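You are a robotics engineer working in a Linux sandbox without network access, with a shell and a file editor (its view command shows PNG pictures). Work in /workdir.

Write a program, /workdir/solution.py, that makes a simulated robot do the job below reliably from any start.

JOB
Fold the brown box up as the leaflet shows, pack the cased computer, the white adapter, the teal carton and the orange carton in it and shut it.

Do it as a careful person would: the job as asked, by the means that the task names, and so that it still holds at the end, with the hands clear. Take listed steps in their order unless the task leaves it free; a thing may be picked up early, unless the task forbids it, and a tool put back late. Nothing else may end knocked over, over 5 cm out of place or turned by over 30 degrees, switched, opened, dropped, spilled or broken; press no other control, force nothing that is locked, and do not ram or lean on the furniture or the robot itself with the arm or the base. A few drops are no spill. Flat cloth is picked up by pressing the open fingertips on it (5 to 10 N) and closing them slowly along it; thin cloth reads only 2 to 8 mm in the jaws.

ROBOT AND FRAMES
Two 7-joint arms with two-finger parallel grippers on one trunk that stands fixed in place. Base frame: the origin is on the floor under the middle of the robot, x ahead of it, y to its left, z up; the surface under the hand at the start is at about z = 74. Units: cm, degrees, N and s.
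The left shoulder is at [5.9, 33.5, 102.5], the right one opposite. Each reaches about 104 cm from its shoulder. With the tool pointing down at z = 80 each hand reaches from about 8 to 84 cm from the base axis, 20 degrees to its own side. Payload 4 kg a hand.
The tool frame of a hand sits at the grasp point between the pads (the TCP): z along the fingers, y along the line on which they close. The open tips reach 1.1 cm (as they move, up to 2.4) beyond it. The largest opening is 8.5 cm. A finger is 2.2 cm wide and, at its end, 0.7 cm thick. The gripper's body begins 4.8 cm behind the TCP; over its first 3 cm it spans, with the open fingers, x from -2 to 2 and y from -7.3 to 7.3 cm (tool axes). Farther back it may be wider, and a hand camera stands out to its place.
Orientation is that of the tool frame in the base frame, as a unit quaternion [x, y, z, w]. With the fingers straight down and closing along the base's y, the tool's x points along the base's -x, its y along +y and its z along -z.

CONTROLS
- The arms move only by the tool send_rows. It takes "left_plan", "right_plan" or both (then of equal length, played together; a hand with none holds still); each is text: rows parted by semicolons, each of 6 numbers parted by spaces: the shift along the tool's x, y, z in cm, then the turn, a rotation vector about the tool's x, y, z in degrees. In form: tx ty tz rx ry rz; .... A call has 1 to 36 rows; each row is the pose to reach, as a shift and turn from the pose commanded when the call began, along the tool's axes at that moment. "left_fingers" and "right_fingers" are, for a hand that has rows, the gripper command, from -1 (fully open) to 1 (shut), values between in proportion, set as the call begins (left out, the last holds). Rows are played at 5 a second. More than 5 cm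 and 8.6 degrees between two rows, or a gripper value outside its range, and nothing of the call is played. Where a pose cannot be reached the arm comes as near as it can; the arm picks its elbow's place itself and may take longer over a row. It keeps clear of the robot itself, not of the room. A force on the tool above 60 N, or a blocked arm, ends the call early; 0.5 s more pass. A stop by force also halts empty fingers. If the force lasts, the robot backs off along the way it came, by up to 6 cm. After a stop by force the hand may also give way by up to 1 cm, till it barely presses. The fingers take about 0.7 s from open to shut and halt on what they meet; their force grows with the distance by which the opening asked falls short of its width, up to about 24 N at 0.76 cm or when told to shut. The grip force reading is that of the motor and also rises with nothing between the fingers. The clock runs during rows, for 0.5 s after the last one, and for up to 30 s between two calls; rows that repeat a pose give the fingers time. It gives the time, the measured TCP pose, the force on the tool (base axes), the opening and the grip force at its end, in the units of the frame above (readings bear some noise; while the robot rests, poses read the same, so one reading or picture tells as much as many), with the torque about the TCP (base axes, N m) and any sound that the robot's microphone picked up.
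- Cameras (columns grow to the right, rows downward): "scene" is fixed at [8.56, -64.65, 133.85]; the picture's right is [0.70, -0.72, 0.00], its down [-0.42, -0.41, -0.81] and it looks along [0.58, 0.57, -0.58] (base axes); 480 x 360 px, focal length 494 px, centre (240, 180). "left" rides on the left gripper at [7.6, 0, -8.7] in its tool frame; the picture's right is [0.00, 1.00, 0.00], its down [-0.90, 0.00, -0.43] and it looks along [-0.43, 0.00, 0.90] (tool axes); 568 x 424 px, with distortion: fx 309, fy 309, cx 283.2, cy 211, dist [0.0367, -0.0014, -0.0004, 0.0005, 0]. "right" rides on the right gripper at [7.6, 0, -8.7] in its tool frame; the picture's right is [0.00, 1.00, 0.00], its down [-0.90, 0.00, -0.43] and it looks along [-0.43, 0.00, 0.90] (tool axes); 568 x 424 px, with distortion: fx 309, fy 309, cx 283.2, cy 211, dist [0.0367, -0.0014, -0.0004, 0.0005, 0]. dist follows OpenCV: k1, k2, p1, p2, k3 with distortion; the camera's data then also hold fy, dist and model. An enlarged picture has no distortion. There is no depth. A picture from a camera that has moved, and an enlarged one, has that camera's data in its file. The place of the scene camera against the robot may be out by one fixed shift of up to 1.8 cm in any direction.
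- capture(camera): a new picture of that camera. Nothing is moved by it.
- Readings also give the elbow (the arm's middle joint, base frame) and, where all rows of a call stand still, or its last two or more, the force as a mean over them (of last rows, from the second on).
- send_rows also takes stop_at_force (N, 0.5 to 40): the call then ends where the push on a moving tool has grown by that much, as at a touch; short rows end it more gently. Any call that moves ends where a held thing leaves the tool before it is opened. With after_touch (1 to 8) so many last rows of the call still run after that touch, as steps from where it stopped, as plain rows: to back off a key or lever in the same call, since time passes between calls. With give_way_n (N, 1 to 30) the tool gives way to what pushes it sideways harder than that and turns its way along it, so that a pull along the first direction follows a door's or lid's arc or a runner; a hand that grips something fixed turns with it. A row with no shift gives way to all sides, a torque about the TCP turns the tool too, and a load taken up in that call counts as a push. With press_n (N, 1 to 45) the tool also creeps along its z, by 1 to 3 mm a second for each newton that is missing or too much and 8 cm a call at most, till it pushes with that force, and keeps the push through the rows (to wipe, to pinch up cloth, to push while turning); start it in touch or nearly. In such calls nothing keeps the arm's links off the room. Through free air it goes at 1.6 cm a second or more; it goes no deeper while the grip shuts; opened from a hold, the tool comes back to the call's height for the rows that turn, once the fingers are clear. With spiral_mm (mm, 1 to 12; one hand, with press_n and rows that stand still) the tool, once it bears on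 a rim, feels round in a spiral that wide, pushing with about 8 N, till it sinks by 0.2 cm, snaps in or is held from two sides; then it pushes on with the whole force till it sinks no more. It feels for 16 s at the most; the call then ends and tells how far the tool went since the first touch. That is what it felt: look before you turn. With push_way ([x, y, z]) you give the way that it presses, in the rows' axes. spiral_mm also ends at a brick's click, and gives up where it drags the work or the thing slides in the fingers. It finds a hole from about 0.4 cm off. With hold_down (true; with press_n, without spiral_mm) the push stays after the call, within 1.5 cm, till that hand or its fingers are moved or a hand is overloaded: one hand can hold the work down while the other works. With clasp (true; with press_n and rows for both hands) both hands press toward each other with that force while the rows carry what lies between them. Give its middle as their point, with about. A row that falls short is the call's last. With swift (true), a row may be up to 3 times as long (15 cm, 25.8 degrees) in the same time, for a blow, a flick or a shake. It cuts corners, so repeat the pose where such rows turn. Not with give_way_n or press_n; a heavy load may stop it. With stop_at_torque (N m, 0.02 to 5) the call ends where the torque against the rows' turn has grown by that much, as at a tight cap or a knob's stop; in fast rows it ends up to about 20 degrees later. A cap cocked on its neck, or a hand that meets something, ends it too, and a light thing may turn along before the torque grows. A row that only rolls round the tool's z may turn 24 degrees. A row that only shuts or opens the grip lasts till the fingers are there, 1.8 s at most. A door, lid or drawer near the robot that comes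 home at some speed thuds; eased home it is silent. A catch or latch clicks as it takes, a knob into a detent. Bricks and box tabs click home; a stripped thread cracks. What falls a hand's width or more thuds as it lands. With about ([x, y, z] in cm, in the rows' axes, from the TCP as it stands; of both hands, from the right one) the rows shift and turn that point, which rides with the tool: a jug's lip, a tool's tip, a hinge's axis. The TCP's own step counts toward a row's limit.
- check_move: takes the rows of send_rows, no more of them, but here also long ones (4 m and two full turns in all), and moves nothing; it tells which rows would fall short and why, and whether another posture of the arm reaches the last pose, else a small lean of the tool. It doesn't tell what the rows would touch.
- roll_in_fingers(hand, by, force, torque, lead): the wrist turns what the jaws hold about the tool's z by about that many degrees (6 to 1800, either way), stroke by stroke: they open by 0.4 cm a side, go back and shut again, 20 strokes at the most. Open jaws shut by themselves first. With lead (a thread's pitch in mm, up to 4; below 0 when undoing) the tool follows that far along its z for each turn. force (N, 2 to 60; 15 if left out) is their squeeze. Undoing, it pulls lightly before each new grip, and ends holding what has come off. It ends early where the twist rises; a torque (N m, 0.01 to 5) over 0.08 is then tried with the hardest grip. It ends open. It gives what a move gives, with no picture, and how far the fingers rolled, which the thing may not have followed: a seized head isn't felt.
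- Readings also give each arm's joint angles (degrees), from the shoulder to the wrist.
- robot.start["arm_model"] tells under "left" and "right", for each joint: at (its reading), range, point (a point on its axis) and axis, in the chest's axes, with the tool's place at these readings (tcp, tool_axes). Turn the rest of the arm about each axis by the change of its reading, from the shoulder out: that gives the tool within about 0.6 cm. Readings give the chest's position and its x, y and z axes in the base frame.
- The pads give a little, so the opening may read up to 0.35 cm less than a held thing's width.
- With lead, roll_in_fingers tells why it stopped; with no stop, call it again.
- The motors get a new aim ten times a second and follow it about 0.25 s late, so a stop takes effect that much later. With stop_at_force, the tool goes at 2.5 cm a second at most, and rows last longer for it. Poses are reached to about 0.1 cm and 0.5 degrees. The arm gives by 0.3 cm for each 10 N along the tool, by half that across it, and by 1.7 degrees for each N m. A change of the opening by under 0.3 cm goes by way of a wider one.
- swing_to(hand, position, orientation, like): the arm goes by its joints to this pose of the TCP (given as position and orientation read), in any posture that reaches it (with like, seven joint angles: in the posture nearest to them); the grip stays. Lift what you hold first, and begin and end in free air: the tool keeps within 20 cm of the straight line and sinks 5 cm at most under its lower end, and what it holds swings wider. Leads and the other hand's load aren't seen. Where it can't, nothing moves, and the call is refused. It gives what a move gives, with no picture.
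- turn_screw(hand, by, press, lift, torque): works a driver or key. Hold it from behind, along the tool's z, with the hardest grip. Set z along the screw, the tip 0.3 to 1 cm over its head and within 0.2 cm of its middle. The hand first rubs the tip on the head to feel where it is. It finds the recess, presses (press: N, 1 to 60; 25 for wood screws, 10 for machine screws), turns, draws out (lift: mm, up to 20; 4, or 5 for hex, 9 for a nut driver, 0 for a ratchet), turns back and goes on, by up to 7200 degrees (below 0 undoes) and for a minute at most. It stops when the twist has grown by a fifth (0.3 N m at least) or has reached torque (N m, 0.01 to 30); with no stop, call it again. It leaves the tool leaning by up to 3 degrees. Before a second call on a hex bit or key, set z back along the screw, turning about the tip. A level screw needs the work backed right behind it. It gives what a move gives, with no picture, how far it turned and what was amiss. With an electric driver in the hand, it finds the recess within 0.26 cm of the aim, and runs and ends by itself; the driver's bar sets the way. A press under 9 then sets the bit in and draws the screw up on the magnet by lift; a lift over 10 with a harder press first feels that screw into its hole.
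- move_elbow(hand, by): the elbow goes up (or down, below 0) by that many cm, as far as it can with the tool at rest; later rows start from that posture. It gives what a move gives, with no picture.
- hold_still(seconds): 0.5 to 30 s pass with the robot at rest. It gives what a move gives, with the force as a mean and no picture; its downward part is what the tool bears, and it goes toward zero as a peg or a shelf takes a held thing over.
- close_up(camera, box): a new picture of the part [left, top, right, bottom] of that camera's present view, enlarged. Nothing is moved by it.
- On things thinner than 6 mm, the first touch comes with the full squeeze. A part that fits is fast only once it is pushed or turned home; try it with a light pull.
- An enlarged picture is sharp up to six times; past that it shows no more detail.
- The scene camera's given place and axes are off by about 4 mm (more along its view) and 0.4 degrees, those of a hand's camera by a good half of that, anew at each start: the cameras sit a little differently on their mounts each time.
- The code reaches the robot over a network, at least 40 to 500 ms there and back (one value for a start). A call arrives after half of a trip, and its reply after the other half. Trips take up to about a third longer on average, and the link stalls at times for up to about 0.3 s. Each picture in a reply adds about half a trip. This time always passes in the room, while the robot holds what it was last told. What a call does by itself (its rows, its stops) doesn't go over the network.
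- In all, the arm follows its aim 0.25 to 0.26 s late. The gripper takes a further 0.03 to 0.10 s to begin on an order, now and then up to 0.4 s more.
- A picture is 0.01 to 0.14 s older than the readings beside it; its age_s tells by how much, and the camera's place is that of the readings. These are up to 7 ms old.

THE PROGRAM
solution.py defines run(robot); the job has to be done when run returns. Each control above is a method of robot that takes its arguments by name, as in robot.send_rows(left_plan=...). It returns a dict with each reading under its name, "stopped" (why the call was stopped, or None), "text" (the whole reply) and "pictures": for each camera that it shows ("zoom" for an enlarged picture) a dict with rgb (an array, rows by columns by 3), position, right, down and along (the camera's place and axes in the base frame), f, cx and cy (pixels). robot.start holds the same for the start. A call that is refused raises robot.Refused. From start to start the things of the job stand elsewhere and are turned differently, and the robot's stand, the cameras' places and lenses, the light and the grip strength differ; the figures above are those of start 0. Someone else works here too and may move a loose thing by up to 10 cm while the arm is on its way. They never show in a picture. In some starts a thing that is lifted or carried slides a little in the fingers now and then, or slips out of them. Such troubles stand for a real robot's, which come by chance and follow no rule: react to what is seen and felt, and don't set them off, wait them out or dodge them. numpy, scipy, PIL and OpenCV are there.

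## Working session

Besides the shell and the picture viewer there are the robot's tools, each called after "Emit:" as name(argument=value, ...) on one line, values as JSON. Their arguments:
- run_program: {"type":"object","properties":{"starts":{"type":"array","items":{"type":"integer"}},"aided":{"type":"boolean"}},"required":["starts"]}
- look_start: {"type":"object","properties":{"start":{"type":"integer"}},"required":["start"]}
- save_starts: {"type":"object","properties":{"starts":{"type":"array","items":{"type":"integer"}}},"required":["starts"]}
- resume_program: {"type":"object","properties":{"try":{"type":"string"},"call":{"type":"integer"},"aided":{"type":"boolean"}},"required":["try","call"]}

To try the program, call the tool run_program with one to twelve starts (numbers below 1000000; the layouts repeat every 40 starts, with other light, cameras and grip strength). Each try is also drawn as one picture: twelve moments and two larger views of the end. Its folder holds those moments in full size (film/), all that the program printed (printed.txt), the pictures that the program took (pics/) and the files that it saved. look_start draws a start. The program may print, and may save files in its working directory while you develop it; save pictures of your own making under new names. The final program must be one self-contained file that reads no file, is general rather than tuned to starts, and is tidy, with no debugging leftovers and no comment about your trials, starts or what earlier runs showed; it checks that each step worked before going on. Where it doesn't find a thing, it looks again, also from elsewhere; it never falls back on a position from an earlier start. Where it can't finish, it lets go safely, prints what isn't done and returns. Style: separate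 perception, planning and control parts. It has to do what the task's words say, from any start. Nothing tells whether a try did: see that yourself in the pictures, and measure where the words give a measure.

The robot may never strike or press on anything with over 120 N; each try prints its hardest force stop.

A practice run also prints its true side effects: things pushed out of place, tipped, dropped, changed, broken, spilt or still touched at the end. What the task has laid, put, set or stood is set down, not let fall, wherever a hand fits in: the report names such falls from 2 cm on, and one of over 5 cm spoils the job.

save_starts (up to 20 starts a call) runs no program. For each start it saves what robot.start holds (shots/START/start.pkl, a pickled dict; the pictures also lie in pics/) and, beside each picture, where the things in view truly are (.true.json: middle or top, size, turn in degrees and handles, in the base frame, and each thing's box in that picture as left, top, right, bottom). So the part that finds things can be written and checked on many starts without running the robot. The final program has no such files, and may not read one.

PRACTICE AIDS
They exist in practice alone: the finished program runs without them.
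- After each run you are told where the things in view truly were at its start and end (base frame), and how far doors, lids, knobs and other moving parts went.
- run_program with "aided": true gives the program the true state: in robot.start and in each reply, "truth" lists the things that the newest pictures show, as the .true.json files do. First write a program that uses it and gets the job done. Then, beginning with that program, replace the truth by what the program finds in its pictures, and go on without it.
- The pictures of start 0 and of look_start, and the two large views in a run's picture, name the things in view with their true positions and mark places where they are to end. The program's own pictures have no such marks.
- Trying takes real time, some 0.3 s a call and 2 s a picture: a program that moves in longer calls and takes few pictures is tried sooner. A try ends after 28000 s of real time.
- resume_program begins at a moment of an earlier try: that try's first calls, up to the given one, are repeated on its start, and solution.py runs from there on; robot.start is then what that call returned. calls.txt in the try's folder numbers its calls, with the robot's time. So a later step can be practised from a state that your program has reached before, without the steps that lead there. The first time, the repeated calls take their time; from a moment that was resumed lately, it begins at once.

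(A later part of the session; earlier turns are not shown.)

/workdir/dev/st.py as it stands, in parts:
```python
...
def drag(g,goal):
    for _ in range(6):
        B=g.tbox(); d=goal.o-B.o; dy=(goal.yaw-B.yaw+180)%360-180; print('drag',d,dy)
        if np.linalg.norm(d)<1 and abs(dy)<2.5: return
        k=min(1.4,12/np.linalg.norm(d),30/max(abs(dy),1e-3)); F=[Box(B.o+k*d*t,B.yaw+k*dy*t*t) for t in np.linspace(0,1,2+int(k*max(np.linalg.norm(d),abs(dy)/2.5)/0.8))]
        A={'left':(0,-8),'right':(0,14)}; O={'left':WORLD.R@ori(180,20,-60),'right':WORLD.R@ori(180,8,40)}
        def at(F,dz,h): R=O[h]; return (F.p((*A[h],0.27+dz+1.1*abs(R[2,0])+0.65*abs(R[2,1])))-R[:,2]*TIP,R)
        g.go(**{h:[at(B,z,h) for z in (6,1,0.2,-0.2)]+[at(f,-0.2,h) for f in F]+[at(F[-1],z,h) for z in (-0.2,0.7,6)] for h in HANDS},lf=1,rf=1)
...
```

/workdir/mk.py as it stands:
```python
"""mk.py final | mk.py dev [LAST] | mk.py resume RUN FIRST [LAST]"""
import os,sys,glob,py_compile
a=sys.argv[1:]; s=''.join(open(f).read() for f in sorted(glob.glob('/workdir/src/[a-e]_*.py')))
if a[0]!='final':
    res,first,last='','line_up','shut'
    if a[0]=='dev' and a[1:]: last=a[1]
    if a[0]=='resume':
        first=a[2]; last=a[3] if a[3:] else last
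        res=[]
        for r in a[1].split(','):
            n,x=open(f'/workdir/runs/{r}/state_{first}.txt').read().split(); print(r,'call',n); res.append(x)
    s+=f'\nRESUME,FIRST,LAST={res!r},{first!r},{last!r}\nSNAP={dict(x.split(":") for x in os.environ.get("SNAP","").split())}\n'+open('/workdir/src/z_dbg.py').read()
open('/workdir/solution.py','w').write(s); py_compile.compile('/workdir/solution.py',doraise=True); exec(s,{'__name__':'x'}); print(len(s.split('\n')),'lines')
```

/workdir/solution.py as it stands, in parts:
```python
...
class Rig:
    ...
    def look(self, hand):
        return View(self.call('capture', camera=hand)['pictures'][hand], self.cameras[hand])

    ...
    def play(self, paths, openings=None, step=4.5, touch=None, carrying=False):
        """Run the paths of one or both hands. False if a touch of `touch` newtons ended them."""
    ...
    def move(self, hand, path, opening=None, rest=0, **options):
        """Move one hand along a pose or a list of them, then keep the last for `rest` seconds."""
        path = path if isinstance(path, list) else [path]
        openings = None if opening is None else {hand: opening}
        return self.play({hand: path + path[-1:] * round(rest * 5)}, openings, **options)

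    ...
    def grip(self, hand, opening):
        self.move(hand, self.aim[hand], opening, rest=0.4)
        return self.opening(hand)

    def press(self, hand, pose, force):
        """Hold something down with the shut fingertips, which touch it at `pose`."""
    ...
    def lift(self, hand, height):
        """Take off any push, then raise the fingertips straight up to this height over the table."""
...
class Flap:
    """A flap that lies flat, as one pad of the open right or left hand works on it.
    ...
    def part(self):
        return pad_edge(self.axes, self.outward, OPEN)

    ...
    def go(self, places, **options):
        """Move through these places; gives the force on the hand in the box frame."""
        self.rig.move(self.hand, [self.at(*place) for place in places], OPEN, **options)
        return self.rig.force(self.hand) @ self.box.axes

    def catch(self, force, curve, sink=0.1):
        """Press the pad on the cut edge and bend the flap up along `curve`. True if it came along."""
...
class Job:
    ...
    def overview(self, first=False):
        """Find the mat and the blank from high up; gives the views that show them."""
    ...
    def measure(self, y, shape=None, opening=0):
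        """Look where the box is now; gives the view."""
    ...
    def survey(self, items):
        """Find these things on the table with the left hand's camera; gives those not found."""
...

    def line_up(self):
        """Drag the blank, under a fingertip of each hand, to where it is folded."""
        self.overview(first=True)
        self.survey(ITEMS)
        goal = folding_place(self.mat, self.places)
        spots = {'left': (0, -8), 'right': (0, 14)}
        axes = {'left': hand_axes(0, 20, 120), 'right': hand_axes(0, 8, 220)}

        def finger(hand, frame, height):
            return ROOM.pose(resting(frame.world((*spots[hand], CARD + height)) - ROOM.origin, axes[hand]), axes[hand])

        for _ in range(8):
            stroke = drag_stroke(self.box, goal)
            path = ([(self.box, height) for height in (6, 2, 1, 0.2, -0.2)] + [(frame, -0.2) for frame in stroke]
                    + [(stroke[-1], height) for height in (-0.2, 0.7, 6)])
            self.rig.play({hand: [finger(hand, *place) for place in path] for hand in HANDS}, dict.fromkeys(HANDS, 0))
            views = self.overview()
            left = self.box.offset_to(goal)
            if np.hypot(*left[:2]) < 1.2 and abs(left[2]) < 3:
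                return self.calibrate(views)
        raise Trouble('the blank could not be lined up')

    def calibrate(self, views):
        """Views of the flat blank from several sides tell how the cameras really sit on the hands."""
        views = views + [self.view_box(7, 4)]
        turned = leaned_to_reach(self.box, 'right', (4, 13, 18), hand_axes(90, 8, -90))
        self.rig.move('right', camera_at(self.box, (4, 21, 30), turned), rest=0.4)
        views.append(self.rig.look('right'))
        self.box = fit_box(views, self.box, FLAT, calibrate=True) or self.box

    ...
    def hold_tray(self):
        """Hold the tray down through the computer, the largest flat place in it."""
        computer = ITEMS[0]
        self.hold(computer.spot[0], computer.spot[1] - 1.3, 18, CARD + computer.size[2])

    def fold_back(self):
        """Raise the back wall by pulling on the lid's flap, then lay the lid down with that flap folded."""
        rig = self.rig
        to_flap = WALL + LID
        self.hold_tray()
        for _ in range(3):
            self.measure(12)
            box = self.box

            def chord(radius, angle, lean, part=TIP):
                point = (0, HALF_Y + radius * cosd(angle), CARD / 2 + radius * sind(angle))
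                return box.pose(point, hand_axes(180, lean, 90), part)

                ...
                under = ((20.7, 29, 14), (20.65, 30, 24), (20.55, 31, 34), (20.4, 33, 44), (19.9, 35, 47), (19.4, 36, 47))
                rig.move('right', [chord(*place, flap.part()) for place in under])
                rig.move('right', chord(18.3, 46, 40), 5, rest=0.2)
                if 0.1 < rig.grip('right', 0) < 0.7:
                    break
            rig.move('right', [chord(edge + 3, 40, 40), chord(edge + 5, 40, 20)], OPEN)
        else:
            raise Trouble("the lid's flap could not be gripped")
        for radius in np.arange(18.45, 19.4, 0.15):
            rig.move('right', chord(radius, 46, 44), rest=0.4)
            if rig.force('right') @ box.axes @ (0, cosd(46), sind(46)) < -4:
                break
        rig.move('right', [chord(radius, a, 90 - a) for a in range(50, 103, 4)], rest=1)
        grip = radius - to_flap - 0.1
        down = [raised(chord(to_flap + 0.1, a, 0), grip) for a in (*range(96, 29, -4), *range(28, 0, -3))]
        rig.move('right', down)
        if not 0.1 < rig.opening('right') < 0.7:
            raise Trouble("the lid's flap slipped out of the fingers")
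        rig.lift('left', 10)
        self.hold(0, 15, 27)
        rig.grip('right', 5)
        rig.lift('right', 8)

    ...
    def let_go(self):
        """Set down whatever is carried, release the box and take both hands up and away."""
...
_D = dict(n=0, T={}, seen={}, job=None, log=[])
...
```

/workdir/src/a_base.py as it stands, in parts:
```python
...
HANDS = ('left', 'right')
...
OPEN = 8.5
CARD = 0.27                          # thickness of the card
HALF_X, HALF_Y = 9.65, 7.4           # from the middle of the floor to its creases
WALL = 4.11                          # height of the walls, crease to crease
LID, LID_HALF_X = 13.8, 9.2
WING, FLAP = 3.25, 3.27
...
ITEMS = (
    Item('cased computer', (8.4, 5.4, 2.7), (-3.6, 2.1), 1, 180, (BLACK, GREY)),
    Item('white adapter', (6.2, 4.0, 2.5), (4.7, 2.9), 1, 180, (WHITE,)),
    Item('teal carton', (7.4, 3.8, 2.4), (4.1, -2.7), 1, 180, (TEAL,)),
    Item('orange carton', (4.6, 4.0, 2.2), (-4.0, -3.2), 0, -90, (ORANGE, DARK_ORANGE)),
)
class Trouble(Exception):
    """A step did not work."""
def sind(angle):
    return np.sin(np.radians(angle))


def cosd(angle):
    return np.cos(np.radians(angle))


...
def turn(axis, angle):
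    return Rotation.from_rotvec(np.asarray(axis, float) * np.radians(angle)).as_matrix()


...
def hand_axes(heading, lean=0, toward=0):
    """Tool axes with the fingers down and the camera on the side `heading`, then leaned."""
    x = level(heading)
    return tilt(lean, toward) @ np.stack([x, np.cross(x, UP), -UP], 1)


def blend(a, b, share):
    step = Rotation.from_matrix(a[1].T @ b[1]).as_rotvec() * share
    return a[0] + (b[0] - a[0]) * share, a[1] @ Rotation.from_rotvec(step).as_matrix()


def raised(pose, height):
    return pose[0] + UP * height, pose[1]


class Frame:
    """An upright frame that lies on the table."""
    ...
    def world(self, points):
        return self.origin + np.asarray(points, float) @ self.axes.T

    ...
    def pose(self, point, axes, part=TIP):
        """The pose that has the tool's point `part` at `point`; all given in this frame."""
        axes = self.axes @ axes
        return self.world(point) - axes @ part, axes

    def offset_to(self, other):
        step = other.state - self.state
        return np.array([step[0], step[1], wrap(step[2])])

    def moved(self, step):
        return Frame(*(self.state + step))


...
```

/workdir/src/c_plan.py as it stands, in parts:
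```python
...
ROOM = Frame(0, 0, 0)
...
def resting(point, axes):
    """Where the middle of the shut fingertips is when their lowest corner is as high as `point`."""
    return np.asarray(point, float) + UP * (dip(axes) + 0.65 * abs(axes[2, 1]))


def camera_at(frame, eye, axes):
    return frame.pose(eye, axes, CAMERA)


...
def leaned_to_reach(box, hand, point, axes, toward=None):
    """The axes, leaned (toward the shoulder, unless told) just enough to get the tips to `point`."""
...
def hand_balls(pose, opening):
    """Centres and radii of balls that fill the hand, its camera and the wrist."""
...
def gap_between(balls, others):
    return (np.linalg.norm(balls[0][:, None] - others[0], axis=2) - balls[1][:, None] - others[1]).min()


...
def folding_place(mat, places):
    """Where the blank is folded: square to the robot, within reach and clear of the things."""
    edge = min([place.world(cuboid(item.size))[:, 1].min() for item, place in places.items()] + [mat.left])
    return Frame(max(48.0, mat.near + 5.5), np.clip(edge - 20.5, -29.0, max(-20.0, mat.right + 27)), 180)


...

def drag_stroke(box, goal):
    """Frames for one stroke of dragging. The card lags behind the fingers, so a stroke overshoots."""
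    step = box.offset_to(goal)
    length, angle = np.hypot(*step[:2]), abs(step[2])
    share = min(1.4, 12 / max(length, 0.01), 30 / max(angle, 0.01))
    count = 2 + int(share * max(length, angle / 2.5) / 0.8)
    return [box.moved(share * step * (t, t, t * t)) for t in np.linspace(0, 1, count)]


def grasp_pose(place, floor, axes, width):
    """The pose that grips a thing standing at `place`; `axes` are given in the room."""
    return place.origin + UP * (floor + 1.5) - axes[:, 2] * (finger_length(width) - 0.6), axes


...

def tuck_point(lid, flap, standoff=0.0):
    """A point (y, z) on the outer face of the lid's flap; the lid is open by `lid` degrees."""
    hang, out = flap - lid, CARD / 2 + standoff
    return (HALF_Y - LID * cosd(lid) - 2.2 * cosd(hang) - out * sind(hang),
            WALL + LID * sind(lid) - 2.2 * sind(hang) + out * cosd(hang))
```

View /tmp/m.png

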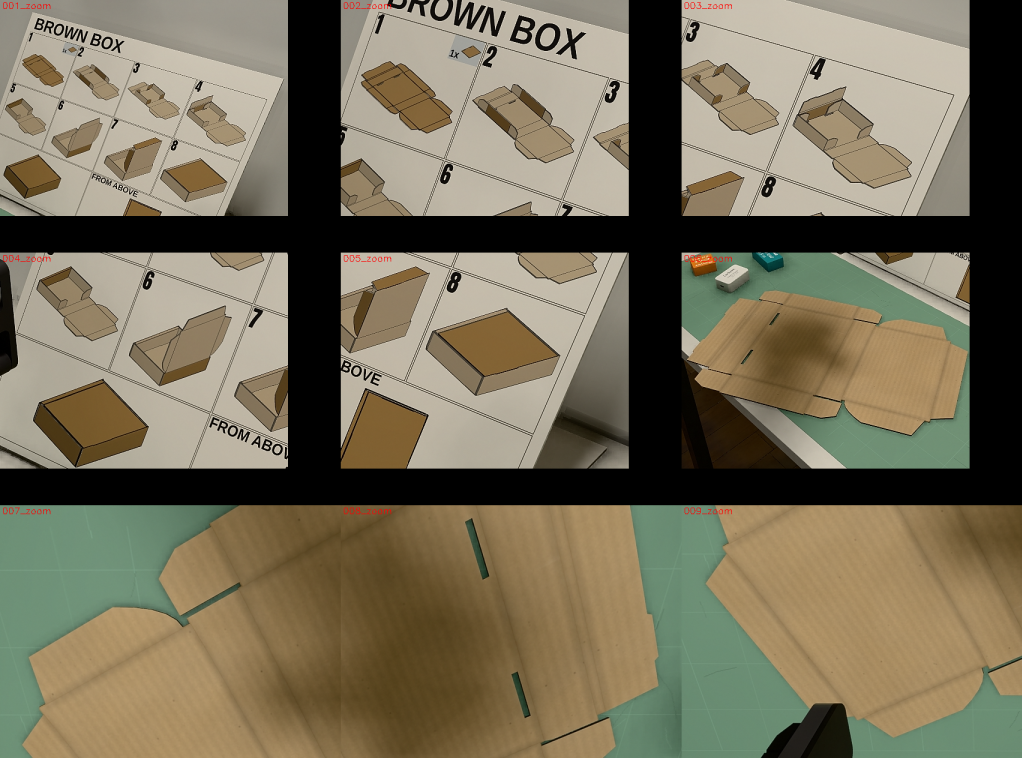

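```bash
cd /workdir; python3 - <<'E'
import re
def sub(f,a,b):
    s=open(f).read(); assert s.count(a)==1,(f,a[:50],s.count(a)); open(f,'w').write(s.replace(a,b))
open('dev/ed.py','w').write('''def sub(f,a,b):
    f='/workdir/src/'+{'a':'a_base','b':'b_see','c':'c_plan','d':'d_ctl','e':'e_job','z':'z_dbg'}[f]+'.py'
    s=open(f).read(); assert s.count(a)==1,(f,a[:50],s.count(a)); open(f,'w').write(s.replace(a,b))
def between(f,a,b,new):
    f='/workdir/src/'+{'a':'a_base','b':'b_see','c':'c_plan','d':'d_ctl','e':'e_job','z':'z_dbg'}[f]+'.py'
    s=open(f).read(); assert s.count(a)==1,(f,a[:50],s.count(a)); i=s.index(a); j=s.index(b,i+1); open(f,'w').write(s[:i]+new+s[j:])
''')
exec(open('dev/ed.py').read())
between('e','    def line_up(self):','    def calibrate(', '''    def drag(self, goal):
        """One stroke of dragging the blank toward `goal`, under a fingertip of each hand."""
        rig = self.rig
        spots = {'left': (0, -8, CARD), 'right': (0, 14, CARD)}
        axes = {'left': hand_axes(0, 20, 120), 'right': hand_axes(0, 8, 220)}

        def finger(hand, frame):
            return ROOM.pose(resting(frame.world(spots[hand]) - ROOM.origin, axes[hand]), axes[hand])

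        rig.play({hand: [raised(finger(hand, self.box), 6)] for hand in HANDS}, dict.fromkeys(HANDS, 0))
        for hand in HANDS:
            rig.press(hand, finger(hand, self.box), 15)
        push = {hand: rig.aim[hand][0] - finger(hand, self.box)[0] for hand in HANDS}
        rig.play({hand: [(finger(hand, frame)[0] + push[hand], axes[hand]) for frame in drag_stroke(self.box, goal)]
                  for hand in HANDS})
        for hand in HANDS:
            rig.lift(hand, 6)

    def line_up(self):
        """Bring the blank to where it is folded."""
        self.overview(first=True)
        self.survey(ITEMS)
        goal = folding_place(self.mat, self.places)
        for stroke in range(10):
            self.drag(goal)
            views = self.overview()
            left = self.box.offset_to(goal)
            if max(np.hypot(*left[:2]) / 1.2, abs(left[2]) / 2.5) < max(1, stroke / 4):
                return self.calibrate(views)
        raise Trouble('the blank could not be lined up')

''')
between('c','def drag_stroke(','def grasp_pose(','''def drag_stroke(box, goal):
    """Frames for one stroke of dragging. The card lags behind the fingers, so a stroke overshoots."""
    step = box.offset_to(goal)
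    size = max(np.hypot(*step[:2]), abs(step[2]) / 2.5, 0.5)
    share = min(1.06 + 0.35 / size, 12 / size)
    times = [*np.linspace(0, 1, 2 + int(share * size / 0.7)), 1, 1]
    return [box.moved(share * step * (t, t, t ** 1.5)) for t in times]


''')
between('e','    def fold_back(self):','        for radius in np.arange(18.45','''    def grip_lid_flap(self, force=7):
        """Lift the lid by its cut edge, slip a finger under it and shut the hand on the lid's flap."""
        rig, edge = self.rig, LID + FLAP
        flap = Flap(self, 'right', (0, HALF_Y + WALL, 0), Y, edge, hand_axes(180, 5, 90))
        flap.go([(edge + 0.9, 7)])
        if flap.catch(force, [(edge * cosd(a), edge * sind(a)) for a in range(2, 29, 2)], sink=0.05):
            under = ((0.4, 30, 12), (0.6, 32, 20), (0.85, 34, 28), (1.1, 36, 36), (1.4, 38, 44), (1.6, 41, 47))
            rig.move('right', [self.box.pose(flap.crease + (edge - depth) * np.array([0, cosd(a), sind(a)]),
                                             hand_axes(180, lean, 90), flap.part()) for depth, a, lean in under])
            rig.move('right', lid_chord(self.box, 18.3, 46, 40), 5, rest=0.2)
            if 0.1 < rig.grip('right', 0) < 0.7:
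                return True
        rig.move('right', [lid_chord(self.box, 24, 40, 40), lid_chord(self.box, 26, 40, 20)], OPEN)
        return False

    def fold_back(self):
        """Raise the back wall by pulling on the lid's flap, then lay the lid down with that flap folded."""
        rig = self.rig
        to_flap = WALL + LID
        self.hold_tray()
        for _ in range(6):
            self.measure(12)
            if self.grip_lid_flap():
                break
        else:
            raise Trouble("the lid's flap could not be gripped")
        box = self.box
''')
sub('e',"rig.move('right', chord(radius, 46, 44), rest=0.4)","rig.move('right', lid_chord(box, radius, 46, 44), rest=0.4)")
sub('e',"[chord(radius, a, 90 - a) for a","[lid_chord(box, radius, a, 90 - a) for a")
sub('e',"raised(chord(to_flap + 0.1, a, 0), grip)","raised(lid_chord(box, to_flap + 0.1, a, 0), grip)")
sub('c','def tuck_point(','''def lid_chord(box, radius, angle, lean):
    """The pose with the fingertips on the line along which back wall and lid stand at `angle`."""
    return box.pose((0, HALF_Y + radius * cosd(angle), CARD / 2 + radius * sind(angle)), hand_axes(180, lean, 90))


def tuck_point(''')
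sub('e','computer.spot[1] - 1.3, 18,','computer.spot[1] - 1.3, 22,')
E
cat > dev/x1.py <<'E'

def run(robot):
    job=Job(robot); rig=job.rig; job.line_up()
    job.hold(-3.6,0.8,22)
    for force in (5.5,8,11)*3:
        job.measure(12); ok=job.grip_lid_flap(force); rig.look('right')
        print(force,ok,{k:round(_D['seen'].get(k,0)) for k in ('BW','LID','LF')},end='; ')
        if ok:
            rig.grip('right',5); rig.move('right', [lid_chord(job.box, 24, 40, 40), lid_chord(job.box, 26, 40, 20)], OPEN)
    job.let_go()
E
python3 mk.py dev && cat dev/x1.py >> solution.py
python3 - <<'E'
exec(open('/workdir/src/a_base.py').read()+open('/workdir/src/c_plan.py').read())
box=Frame(49,-7.6,180)
def hold(x,y,top):
    axes=leaned_to_reach(box,'left',(x,y,top),hand_axes(-90,32,-90)); return box.pose(resting((x,y,top),axes),axes)
for B in (Frame(49,-7.6,180),Frame(60.5,-5,180)):
  box=B
  hinge, axes = np.array([0, HALF_Y, CARD / 2]), hand_axes(-90, 42, 90)
  def at(angle, back=0.0):
    swing = turn(X, angle); point = np.array([LID_HALF_X, 18.5, 1.2]) - axes[:, 2] * back
    return box.pose(hinge + swing @ (point - hinge), swing @ axes)
  g=lambda a,b,o=3.5: round(gap_between(hand_balls(a,0),hand_balls(b,o)),1)
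  L=hold(0,15,CARD); start=camera_at(box,(2,21,31),hand_axes(180,25,0)); mid=box.pose((7, 26, 12), hand_axes(180, 20, 90))
  print([g(L,blend(start,mid,t)) for t in np.linspace(0,1,5)],[g(L,blend(mid,at(0,7),t)) for t in np.linspace(0,1,5)],g(L,at(0)))
  L=hold(-3.6,0.8,2.97); print([g(L,at(a),0) for a in range(0,91,11)],g(L,at(46,7)))
E
```

```text
1623 lines
[np.float64(8.3), np.float64(9.1), np.float64(10.0), np.float64(10.8), np.float64(11.8)] [np.float64(11.8), np.float64(11.5), np.float64(11.3), np.float64(11.1), np.float64(10.0)] 6.2
[np.float64(20.4), np.float64(18.7), np.float64(16.2), np.float64(13.6), np.float64(11.0), np.float64(8.6), np.float64(6.2), np.float64(3.5), np.float64(2.9)] 13.0
[np.float64(8.3), np.float64(9.1), np.float64(10.0), np.float64(10.8), np.float64(11.8)] [np.float64(11.8), np.float64(11.5), np.float64(11.3), np.float64(11.1), np.float64(10.0)] 6.2
[np.float64(20.4), np.float64(18.7), np.float64(16.2), np.float64(13.6), np.float64(11.0), np.float64(8.6), np.float64(6.2), np.float64(3.5), np.float64(2.9)] 13.0
```

Emit:
run_program(starts=[9,33,13,18], aided=true)

```text
start 9: the program crashed; ended at 354 s after 182 calls; force stops 0; side effects: none; picture: runs/057_start9/film.png
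truly, at the start (base frame, cm): brown box middle [55.4, -25.4, 74.1], turned 146.0 degrees; cased computer middle [68.4, 3.2, 75.3], turned 153.0 degrees; brown box inside top [55.3, -25.5, 74.3], turned 146.0 degrees; white adapter middle [58.4, 0.9, 75.2], turned 131.0 degrees; teal carton middle [81.2, 9.0, 75.2], turned 11.0 degrees; orange carton middle [63.1, 15.2, 75.1], turned -98.0 degrees; brown box right back ear middle [40.4, -26.8, 74.1], turned to 0.0 degrees (shut 90.0, open 0.0); brown box back wall middle [50.2, -33.3, 74.1], turned to -0.0 degrees (shut 90.0, open 0.0); brown box right side middle [45.6, -18.9, 74.1], turned to 0.0 degrees (shut 90.0, open 0.0); brown box right lid wing middle [36.1, -35.1, 74.1], turned to 0.0 degrees (shut 90.0, open 0.0); brown box lid middle [45.2, -40.8, 74.1], turned to -0.0 degrees (shut 90.0, open 0.0); brown box left back ear middle [59.9, -39.7, 74.1], turned to 0.0 degrees (shut 90.0, open 0.0); brown box lid flap middle [40.5, -47.9, 74.1], turned to 0.0 degrees (shut 90.0, open 0.0); brown box left lid wing middle [54.0, -46.9, 74.1], turned to 0.0 degrees (shut 90.0, open 0.0); brown box front wall middle [60.6, -17.5, 74.1], turned to -0.0 degrees (shut 90.0, open 0.0); brown box right front ear middle [51.0, -10.9, 74.1], turned to 0.0 degrees (shut 90.0, open 0.0)
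truly, at the end (base frame, cm): brown box middle [51.3, -23.6, 74.2], turned 173.0 degrees; cased computer middle [68.4, 3.2, 75.3], turned 153.0 degrees; brown box inside top [51.3, -23.8, 74.3], turned 173.0 degrees; white adapter middle [58.4, 0.9, 75.2], turned 131.0 degrees; teal carton middle [81.2, 9.0, 75.2], turned 11.0 degrees; orange carton middle [63.1, 15.2, 75.1], turned -98.0 degrees; brown box right side middle [39.7, -22.1, 74.2], turned to 0.1 degrees (shut 90.0, open 0.0); brown box right front ear middle [40.9, -12.5, 74.2], turned to 0.1 degrees (shut 90.0, open 0.0); brown box right back ear middle [38.5, -31.4, 74.2], turned to -0.0 degrees (shut 90.0, open 0.0); brown box front wall middle [52.5, -14.2, 74.1], turned to 0.0 degrees (shut 90.0, open 0.0); brown box back wall middle [50.0, -33.0, 74.2], turned to -0.0 degrees (shut 90.0, open 0.0); brown box wall top middle [52.8, -11.8, 74.2], turned to 0.1 degrees (shut 90.0, open 0.0); brown box inner wall middle [53.1, -9.5, 74.2], turned to -0.0 degrees (shut 90.0, open 0.0); brown box right lid wing middle [38.2, -40.7, 74.2], turned to 0.3 degrees (shut 90.0, open 0.0)
truly, parts that move: brown box right back ear turns from 90 (shut) to 0 (open) degrees: 0 at the start, 0 to 0 on the way, -0 at the end; brown box back wall turns from 90 (shut) to 0 (open) degrees: -0 at the start, -0.3 to -0 on the way, -0 at the end; brown box right side turns from 90 (shut) to 0 (open) degrees: 0 at the start, 0 to 0.1 on the way, 0.1 at the end; brown box right lid wing turns from 90 (shut) to 0 (open) degrees: 0 at the start, 0 to 0.3 on the way, 0.3 at the end; brown box lid turns from 90 (shut) to 0 (open) degrees: -0 at the start, -0 to 0.3 on the way, 0 at the end; brown box left back ear turns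 from 90 (shut) to 0 (open) degrees: 0 at the start, 0 to 0 on the way, -0 at the end; brown box lid flap turns from 90 (shut) to 0 (open) degrees: 0 at the start, 0 to 0.7 on the way, 0.6 at the end; brown box left lid wing turns from 90 (shut) to 0 (open) degrees: 0 at the start, 0 to 0.3 on the way, 0.2 at the end
Traceback (most recent call last):
  File "solution.py", line 1625, in run
    job=Job(robot); rig=job.rig; job.line_up()
                                 ~~~~~~~~~~~^^
  File "solution.py", line 1618, in _w
    try: return f0(self)
                ~~^^^^^^
  File "solution.py", line 982, in line_up
    raise Trouble('the blank could not be lined up')
<run_path>.Trouble: the blank could not be lined up

start 33: the program ran to its end; ended at 501 s after 271 calls; force stops 0; side effects: none; picture: runs/057_start33/film.png
truly, at the start (base frame, cm): brown box middle [61.7, -18.8, 74.1], turned 169.0 degrees; cased computer middle [79.9, -1.7, 75.3], turned -63.0 degrees; brown box inside top [61.7, -19.0, 74.3], turned 169.0 degrees; white adapter middle [62.0, 1.2, 75.2], turned -9.0 degrees; teal carton middle [75.9, 12.3, 75.2], turned 144.0 degrees; orange carton middle [63.0, 9.9, 75.1], turned 173.0 degrees; brown box right back ear middle [48.5, -25.8, 74.1], turned to 0.0 degrees (shut 90.0, open 0.0); brown box right side middle [50.2, -16.6, 74.1], turned to 0.0 degrees (shut 90.0, open 0.0); brown box right lid wing middle [47.6, -35.1, 74.1], turned to 0.0 degrees (shut 90.0, open 0.0); brown box back wall middle [59.9, -28.1, 74.1], turned to -0.0 degrees (shut 90.0, open 0.0); brown box lid middle [58.2, -36.9, 74.1], turned to 0.0 degrees (shut 90.0, open 0.0); brown box right front ear middle [52.1, -7.1, 74.1], turned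 to 0.0 degrees (shut 90.0, open 0.0); brown box front wall middle [63.6, -9.5, 74.1], turned to -0.0 degrees (shut 90.0, open 0.0); brown box wall top middle [64.0, -7.2, 74.1], turned to -0.0 degrees (shut 90.0, open 0.0); brown box lid flap middle [56.5, -45.3, 74.1], turned to 0.0 degrees (shut 90.0, open 0.0); brown box left back ear middle [71.4, -30.3, 74.1], turned to 0.0 degrees (shut 90.0, open 0.0)
truly, at the end (base frame, cm): brown box middle [55.5, -26.9, 74.2], turned 176.0 degrees; cased computer middle [79.9, -1.7, 75.3], turned -63.0 degrees; brown box inside top [55.5, -27.1, 74.3], turned 176.0 degrees; white adapter middle [62.0, 1.2, 75.2], turned -9.0 degrees; teal carton middle [75.9, 12.3, 75.2], turned 144.0 degrees; orange carton middle [63.0, 9.9, 75.1], turned 173.0 degrees; brown box lid flap middle [53.5, -53.4, 77.4], turned to 1.2 degrees (shut 90.0, open 0.0); brown box left side middle [67.2, -27.8, 74.2], turned to 0.3 degrees (shut 90.0, open 0.0); brown box back wall middle [54.8, -36.4, 74.2], turned to -0.0 degrees (shut 90.0, open 0.0); brown box front wall middle [56.2, -17.5, 74.2], turned to 0.1 degrees (shut 90.0, open 0.0); brown box left back ear middle [66.4, -37.2, 74.2], turned to 0.2 degrees (shut 90.0, open 0.0); brown box lid middle [54.1, -45.2, 75.6], turned to 12.2 degrees (shut 90.0, open 0.0); brown box left front ear middle [67.9, -18.2, 74.2], turned to 0.2 degrees (shut 90.0, open 0.0); brown box wall top middle [56.4, -15.1, 74.2], turned to 0.1 degrees (shut 90.0, open 0.0); brown box inner wall middle [56.6, -12.8, 74.2], turned to 0.0 degrees (shut 90.0, open 0.0); brown box left lid wing middle [64.8, -46.2, 75.7], turned to 0.4 degrees (shut 90.0, open 0.0)
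truly, parts that move: brown box right back ear turns from 90 (shut) to 0 (open) degrees: 0 at the start, 0 to 0.3 on the way, 0.3 at the end; brown box right side turns from 90 (shut) to 0 (open) degrees: 0 at the start, 0 to 0.2 on the way, 0.2 at the end; brown box right lid wing turns from 90 (shut) to 0 (open) degrees: 0 at the start, 0 to 0.6 on the way, 0.4 at the end; brown box back wall turns from 90 (shut) to 0 (open) degrees: -0 at the start, -0.1 to 14.1 on the way, -0 at the end; brown box lid turns from 90 (shut) to 0 (open) degrees: 0 at the start, -0.1 to 41.2 on the way, 12.2 at the end; brown box right front ear turns from 90 (shut) to 0 (open) degrees: 0 at the start, 0 to 0.3 on the way, 0.2 at the end; brown box front wall turns from 90 (shut) to 0 (open) degrees: -0 at the start, -0 to 0.2 on the way, 0.1 at the end; brown box wall top turns from 90 (shut) to 0 (open) degrees: -0 at the start, -0 to 0.1 on the way, 0.1 at the end
5.5 True {'BW': 13, 'LID': 40, 'LF': -2}; 8 True {'BW': 12, 'LID': 40, 'LF': -3}; 11 True {'BW': 14, 'LID': 39, 'LF': -3}; 5.5 True {'BW': 12, 'LID': 40, 'LF': -3}; 8 True {'BW': 14, 'LID': 41, 'LF': -4}; 11 True {'BW': 14, 'LID': 40, 'LF': -3}; 5.5 True {'BW': 13, 'LID': 40, 'LF': -3}; 8 True {'BW': 12, 'LID': 41, 'LF': -4}; 11 True {'BW': 13, 'LID': 40, 'LF': -3};

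start 13: the program ran to its end; ended at 488 s after 291 calls; force stops 0; side effects: none; picture: runs/057_start13/film.png
truly, at the start (base frame, cm): brown box middle [58.9, -5.7, 74.1], turned 140.0 degrees; cased computer middle [59.6, 22.1, 75.3], turned -168.0 degrees; brown box inside top [58.8, -5.8, 74.3], turned 140.0 degrees; white adapter middle [61.2, 33.6, 75.2], turned 176.0 degrees; teal carton middle [73.9, 17.5, 75.2], turned 138.0 degrees; orange carton middle [82.1, 22.4, 75.1], turned 86.0 degrees; brown box right back ear middle [43.9, -5.5, 74.1], turned to 0.0 degrees (shut 90.0, open 0.0); brown box right lid wing middle [38.7, -13.3, 74.1], turned to 0.0 degrees (shut 90.0, open 0.0); brown box back wall middle [52.8, -13.0, 74.1], turned to -0.0 degrees (shut 90.0, open 0.0); brown box right side middle [49.8, 1.8, 74.1], turned to 0.0 degrees (shut 90.0, open 0.0); brown box lid middle [47.1, -19.9, 74.1], turned to -0.0 degrees (shut 90.0, open 0.0); brown box right front ear middle [56.0, 9.2, 74.1], turned to 0.0 degrees (shut 90.0, open 0.0); brown box lid flap middle [41.7, -26.4, 74.1], turned to 0.0 degrees (shut 90.0, open 0.0); brown box left back ear middle [61.9, -20.4, 74.1], turned to 0.0 degrees (shut 90.0, open 0.0); brown box front wall middle [64.9, 1.6, 74.1], turned to -0.0 degrees (shut 90.0, open 0.0); brown box left lid wing middle [55.2, -27.0, 74.1], turned to 0.0 degrees (shut 90.0, open 0.0)
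truly, at the end (base frame, cm): brown box middle [50.9, -16.9, 74.2], turned 174.0 degrees; cased computer middle [59.6, 22.1, 75.3], turned -168.0 degrees; brown box inside top [50.8, -17.1, 74.3], turned 174.0 degrees; white adapter middle [61.2, 33.6, 75.2], turned 176.0 degrees; teal carton middle [73.9, 17.5, 75.2], turned 138.0 degrees; orange carton middle [82.1, 22.4, 75.1], turned 86.0 degrees; brown box lid flap middle [48.2, -43.4, 77.3], turned to 1.2 degrees (shut 90.0, open 0.0); brown box left side middle [62.5, -18.1, 74.2], turned to 0.2 degrees (shut 90.0, open 0.0); brown box front wall middle [51.8, -7.5, 74.2], turned to 0.0 degrees (shut 90.0, open 0.0); brown box back wall middle [49.9, -26.4, 74.2], turned to -0.0 degrees (shut 90.0, open 0.0); brown box lid middle [49.0, -35.1, 75.5], turned to 11.7 degrees (shut 90.0, open 0.0); brown box wall top middle [52.0, -5.1, 74.2], turned to 0.0 degrees (shut 90.0, open 0.0); brown box left back ear middle [61.5, -27.5, 74.2], turned to 0.2 degrees (shut 90.0, open 0.0); brown box left front ear middle [63.5, -8.5, 74.2], turned to 0.1 degrees (shut 90.0, open 0.0); brown box inner wall middle [52.3, -2.8, 74.2], turned to -0.0 degrees (shut 90.0, open 0.0); brown box left lid wing middle [59.7, -36.5, 75.6], turned to 0.6 degrees (shut 90.0, open 0.0)
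truly, parts that move: brown box right back ear turns from 90 (shut) to 0 (open) degrees: 0 at the start, 0 to 0.2 on the way, 0.2 at the end; brown box right lid wing turns from 90 (shut) to 0 (open) degrees: 0 at the start, 0 to 0.8 on the way, 0.6 at the end; brown box back wall turns from 90 (shut) to 0 (open) degrees: -0 at the start, -0.2 to 14.4 on the way, -0 at the end; brown box right side turns from 90 (shut) to 0 (open) degrees: 0 at the start, 0 to 0.2 on the way, 0.2 at the end; brown box lid turns from 90 (shut) to 0 (open) degrees: -0 at the start, -0.1 to 40.7 on the way, 11.7 at the end; brown box right front ear turns from 90 (shut) to 0 (open) degrees: 0 at the start, 0 to 0.2 on the way, 0.1 at the end; brown box lid flap turns from 90 (shut) to 0 (open) degrees: 0 at the start, -3.9 to 3.7 on the way, 1.2 at the end; brown box left back ear turns from 90 (shut) to 0 (open) degrees: 0 at the start, 0 to 0.2 on the way, 0.2 at the end
5.5 True {'BW': 11, 'LID': 40, 'LF': -2}; 8 True {'BW': 14, 'LID': 39, 'LF': -3}; 11 True {'BW': 14, 'LID': 40, 'LF': -3}; 5.5 False {'BW': 0, 'LID': 25, 'LF': 1}; 8 True {'BW': 14, 'LID': 40, 'LF': -3}; 11 True {'BW': 14, 'LID': 41, 'LF': -4}; 5.5 True {'BW': 14, 'LID': 40, 'LF': -3}; 8 True {'BW': 12, 'LID': 40, 'LF': -3}; 11 True {'BW': 14, 'LID': 41, 'LF': -4};

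start 18: the program ran to its end; ended at 310 s after 178 calls; force stops 0; side effects: none; picture: runs/057_start18/film.png
truly, at the start (base frame, cm): brown box middle [63.4, -27.0, 74.1], turned -160.0 degrees; cased computer middle [77.1, 5.5, 75.3], turned 149.0 degrees; brown box inside top [63.5, -27.1, 74.3], turned -160.0 degrees; white adapter middle [65.8, 6.8, 75.2], turned -141.0 degrees; teal carton middle [76.4, 15.6, 75.2], turned -140.0 degrees; orange carton middle [67.9, 17.1, 75.1], turned 101.0 degrees; brown box right front ear middle [49.1, -22.0, 74.1], turned to 0.0 degrees (shut 90.0, open 0.0); brown box front wall middle [60.1, -18.1, 74.1], turned to -0.0 degrees (shut 90.0, open 0.0); brown box wall top middle [59.3, -15.8, 74.1], turned to -0.0 degrees (shut 90.0, open 0.0); brown box right side middle [52.4, -31.0, 74.1], turned to 0.0 degrees (shut 90.0, open 0.0); brown box inner wall middle [58.5, -13.6, 74.1], turned to 0.0 degrees (shut 90.0, open 0.0); brown box right back ear middle [55.7, -39.8, 74.1], turned to 0.0 degrees (shut 90.0, open 0.0); brown box left front ear middle [71.1, -13.9, 74.1], turned to 0.0 degrees (shut 90.0, open 0.0); brown box back wall middle [66.7, -35.8, 74.1], turned to -0.0 degrees (shut 90.0, open 0.0); brown box left side middle [74.4, -22.9, 74.1], turned to 0.0 degrees (shut 90.0, open 0.0); brown box right lid wing middle [59.8, -48.2, 74.1], turned to 0.0 degrees (shut 90.0, open 0.0)
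truly, at the end (base frame, cm): brown box middle [54.3, -19.9, 74.2], turned -179.0 degrees; cased computer middle [77.1, 5.5, 75.3], turned 149.0 degrees; brown box inside top [54.3, -20.1, 74.3], turned -179.0 degrees; white adapter middle [65.8, 6.8, 75.2], turned -141.0 degrees; teal carton middle [76.4, 15.6, 75.2], turned -140.0 degrees; orange carton middle [67.9, 17.1, 75.1], turned 101.0 degrees; brown box lid flap middle [54.9, -46.5, 77.6], turned to 1.2 degrees (shut 90.0, open 0.0); brown box left side middle [66.0, -19.6, 74.2], turned to 0.1 degrees (shut 90.0, open 0.0); brown box front wall middle [54.0, -10.4, 74.2], turned to 0.0 degrees (shut 90.0, open 0.0); brown box back wall middle [54.5, -29.4, 74.2], turned to -0.0 degrees (shut 90.0, open 0.0); brown box lid middle [54.7, -38.2, 75.7], turned to 12.8 degrees (shut 90.0, open 0.0); brown box wall top middle [54.0, -8.1, 74.2], turned to 0.5 degrees (shut 90.0, open 0.0); brown box left front ear middle [65.7, -10.0, 74.2], turned to 0.0 degrees (shut 90.0, open 0.0); brown box left back ear middle [66.2, -29.0, 74.2], turned to 0.2 degrees (shut 90.0, open 0.0); brown box inner wall middle [53.9, -5.7, 74.2], turned to 0.0 degrees (shut 90.0, open 0.0); brown box left lid wing middle [65.5, -38.2, 75.8], turned to 0.3 degrees (shut 90.0, open 0.0)
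truly, parts that move: brown box right front ear turns from 90 (shut) to 0 (open) degrees: 0 at the start, 0 to 0.1 on the way, 0 at the end; brown box front wall turns from 90 (shut) to 0 (open) degrees: -0 at the start, -0.1 to -0 on the way, 0 at the end; brown box wall top turns from 90 (shut) to 0 (open) degrees: -0 at the start, -0 to 0.6 on the way, 0.5 at the end; brown box right side turns from 90 (shut) to 0 (open) degrees: 0 at the start, 0 to 0.1 on the way, 0.1 at the end; brown box inner wall turns from 90 (shut) to 0 (open) degrees: 0 at the start, 0 to 0 on the way, 0 at the end; brown box right back ear turns from 90 (shut) to 0 (open) degrees: 0 at the start, 0 to 0 on the way, -0 at the end; brown box left front ear turns from 90 (shut) to 0 (open) degrees: 0 at the start, 0 to 0.1 on the way, 0 at the end; brown box back wall turns from 90 (shut) to 0 (open) degrees: -0 at the start, -0.1 to 14.4 on the way, -0 at the end
5.5 False {'BW': 0, 'LID': 0, 'LF': 0}; 8 True {'BW': 14, 'LID': 40, 'LF': -4}; 11 True {'BW': 14, 'LID': 41, 'LF': -4}; 5.5 True {'BW': 14, 'LID': 40, 'LF': -4}; 8 True {'BW': 13, 'LID': 41, 'LF': -3}; 11 True {'BW': 14, 'LID': 41, 'LF': -4}; 5.5 True {'BW': 14, 'LID': 40, 'LF': -4}; 8 True {'BW': 14, 'LID': 41, 'LF': -4}; 11 True {'BW': 14, 'LID': 41, 'LF': -4};
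```

```bash
cd /workdir; sed -i 's/def grip_lid_flap(self, force=7):/def grip_lid_flap(self):/; s/if flap.catch(force, \[(edge \* cosd(a), edge \* sind(a)) for a in range(2, 29, 2)\], sink=0.05)/if flap.catch(9, [(edge * cosd(a), edge * sind(a)) for a in range(2, 29, 2)], sink=0.05)/' src/e_job.py; grep -n 'flap.catch(9' src/e_job.py; grep -E 'drag [lr]|drag L|fit_box|drag.lift R' runs/057_start9/trace.txt | cut -c1-170 | head -44; sed -n '/line_up/,$p' runs/057_start9/trace.txt | sed -n 12,30p | cut -c1-170
```

```text
254:            flap.catch(9, [(8.78, 0.3), (8.75, 0.7), (8.65, 1.3), (8.45, 2), (8.15, 2.6), (7.75, 3.2),
547:        if flap.catch(9, [(edge * cosd(a), edge * sind(a)) for a in range(2, 29, 2)], sink=0.05):
    fit_box 55.74 -25.31 146.55 moved 0.14 0.19 -0.45 n 385/523 ERR 0.34 0.09 0.55
9 t35 line_up.drag L [-0.1 -8.2 6.7] F[0 0 0] o0.02 R [-0. 13.9 6.6] F[0 0 0] o0.00 
21 t58 line_up.drag lhold13 rhold16 box[54.1,-24.5,74.2]156t0
23 t62 line_up.drag.lift R [-1.5 13.7 6. ] F[1 0 1] o0.00 
    fit_box 54.56 -24.47 156.56 moved 0.36 0.33 0.56 n 375/517 ERR 0.36 0.13 0.56
27 t70 line_up.drag L [-0. -7.9 6.6] F[0 0 0] o0.02 R [-0.1 14.1 6.4] F[1 0 1] o0.00 
39 t92 line_up.drag lhold15 rhold17 box[53.1,-24.0,74.2]164t0
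41 t95 line_up.drag.lift R [-0.8 13.8 6. ] F[0 -1 0] o0.00 
    fit_box 53.38 -23.90 163.97 moved -0.12 0.20 1.97 n 375/531 ERR 0.28 -0.00 -0.03
45 t103 line_up.drag L [0. -7.9 6.6] F[0 0 -1] o0.02 R [0. 13.9 6.5] F[0 -1 0] o0.00 
57 t126 line_up.drag lhold14 rhold17 box[52.3,-23.6,74.2]168t0
59 t130 line_up.drag.lift R [-0.2 14. 6. ] F[0 -1 0] o0.00 
    fit_box 52.65 -23.55 167.81 moved 0.55 -0.15 -0.19 n 359/518 ERR 0.35 0.05 -0.19
63 t137 line_up.drag L [-0. -8.1 6.6] F[-1 1 1] o0.02 R [-0. 14. 6.4] F[0 0 0] o0.00 
74 t156 line_up.drag lhold13 rhold19 
76 t160 line_up.drag.lift R [-0. 14.1 6.1] F[0 0 -1] o0.00 
    fit_box 52.46 -23.55 169.02 moved 0.36 -0.15 1.02 n 348/516 ERR 0.36 0.15 0.02
80 t168 line_up.drag L [-0. -8.1 6.6] F[1 0 0] o0.02 R [0. 13.9 6.3] F[0 1 0] o0.00 
91 t188 line_up.drag lhold12 rhold17 box[51.7,-23.7,74.1]170t0
93 t192 line_up.drag.lift R [0.2 14.1 6.1] F[1 0 0] o0.00 
    fit_box 52.09 -23.61 169.98 moved -0.01 -0.21 1.98 n 340/518 ERR 0.29 0.09 -0.02
97 t199 line_up.drag L [0. -8. 6.7] F[-1 1 1] o0.02 R [0. 13.9 6.4] F[1 0 -1] o0.00 
108 t219 line_up.drag lhold12 rhold17 
110 t223 line_up.drag.lift R [-0.1 14. 6.1] F[0 0 -1] o0.00 
    fit_box 51.79 -23.63 171.19 moved 0.39 -0.23 0.19 n 343/522 ERR 0.29 0.07 0.19
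114 t231 line_up.drag L [0.1 -8. 6.7] F[0 1 1] o0.02 R [0. 14. 6.4] F[0 0 0] o0.00 
125 t251 line_up.drag lhold13 rhold17 
127 t255 line_up.drag.lift R [0. 14.1 6. ] F[0 0 0] o0.00 
    fit_box 51.91 -23.67 171.27 moved 0.51 -0.27 0.27 n 344/519 ERR 0.31 0.03 0.27
131 t263 line_up.drag L [-0. -8.1 6.7] F[0 1 -1] o0.02 R [0. 14. 6.4] F[0 0 0] o0.00 
142 t282 line_up.drag lhold11 rhold17 
144 t286 line_up.drag.lift R [0. 13.9 6. ] F[1 0 1] o0.00 
    fit_box 51.91 -23.67 171.55 moved 0.51 -0.27 0.55 n 346/521 ERR 0.31 0.03 0.55
148 t294 line_up.drag L [-0.1 -8.2 6.9] F[0 0 -1] o0.02 R [-0. 14. 6.4] F[1 0 0] o0.00 
160 t314 line_up.drag lhold12 rhold16 box[51.3,-23.7,74.1]172t0
162 t319 line_up.drag.lift R [0.1 14.2 6.1] F[0 0 0] o0.00 
    fit_box 51.58 -23.65 172.33 moved 0.18 -0.25 1.33 n 341/518 ERR 0.28 0.05 0.33
166 t327 line_up.drag L [0.1 -8. 6.8] F[-1 1 1] o0.02 R [-0. 13.9 6.4] F[-1 0 0] o0.00 
177 t345 line_up.drag lhold13 rhold17 
179 t350 line_up.drag.lift R [-0.1 13.9 6. ] F[0 0 0] o0.00 
    fit_box 51.58 -23.51 172.91 moved 0.18 -0.11 1.91 n 346/521 ERR 0.28 0.09 -0.09
    folding_place [ 50.  -23.4 180. ] [ 44.5  80.5  28.5 -54. ]
9 t35 line_up.drag L [-0.1 -8.2 6.7] F[0 0 0] o0.02 R [-0. 13.9 6.6] F[0 0 0] o0.00 
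10 t37 drag.press.approach L [-0. -8.1 1.8] F[0 0 0] o0.02 
11 t40 line_up.drag.press L [-0.1 -8. 0.6] F[2 0 4] o0.02 
12 t41 line_up.drag.press L [-0.1 -8. 0.6] F[1 0 7] o0.02 
13 t42 line_up.drag.press L [-0.1 -8. 0.6] F[1 -1 10] o0.02 
14 t44 line_up.drag.press L [-0.1 -8. 0.6] F[2 0 12] o0.02 
15 t45 line_up.drag.press L [-0.1 -8. 0.6] F[1 -1 13] o0.02 
16 t46 line_up.drag.press L [-0.1 -8. 0.5] F[1 0 14] o0.02 
17 t49 drag.press.approach lhold14 R [-0.1 14. 1.6] F[0 0 0] o0.00 
18 t51 line_up.drag.press lhold13 R [0. 14. 0.4] F[2 1 10] o0.00 
19 t52 line_up.drag.press lhold14 R [0. 14. 0.4] F[1 0 11] o0.00 
20 t54 line_up.drag.press lhold14 R [0. 14. 0.4] F[1 1 15] o0.00 
21 t58 line_up.drag lhold13 rhold16 box[54.1,-24.5,74.2]156t0
22 t60 line_up.drag.lift L [8.6 -5.9 6.2] F[-1 0 0] o0.02 rhold16 
23 t62 line_up.drag.lift R [-1.5 13.7 6. ] F[1 0 1] o0.00 
24 t66 line_up.overview L [31.9 -23.5 38.4] F[1 0 1] o0.02 Q[28 -5 -21 103 28 60 -58] R [13.2 4.6 38.6] F[0 0 1] o0.00 Q[33 -15 1 111 22 56 -40] 
    fit_box 54.56 -24.47 156.56 moved 0.36 0.33 0.56 n 375/517 ERR 0.36 0.13 0.56
27 t70 line_up.drag L [-0. -7.9 6.6] F[0 0 0] o0.02 R [-0.1 14.1 6.4] F[1 0 1] o0.00 
```

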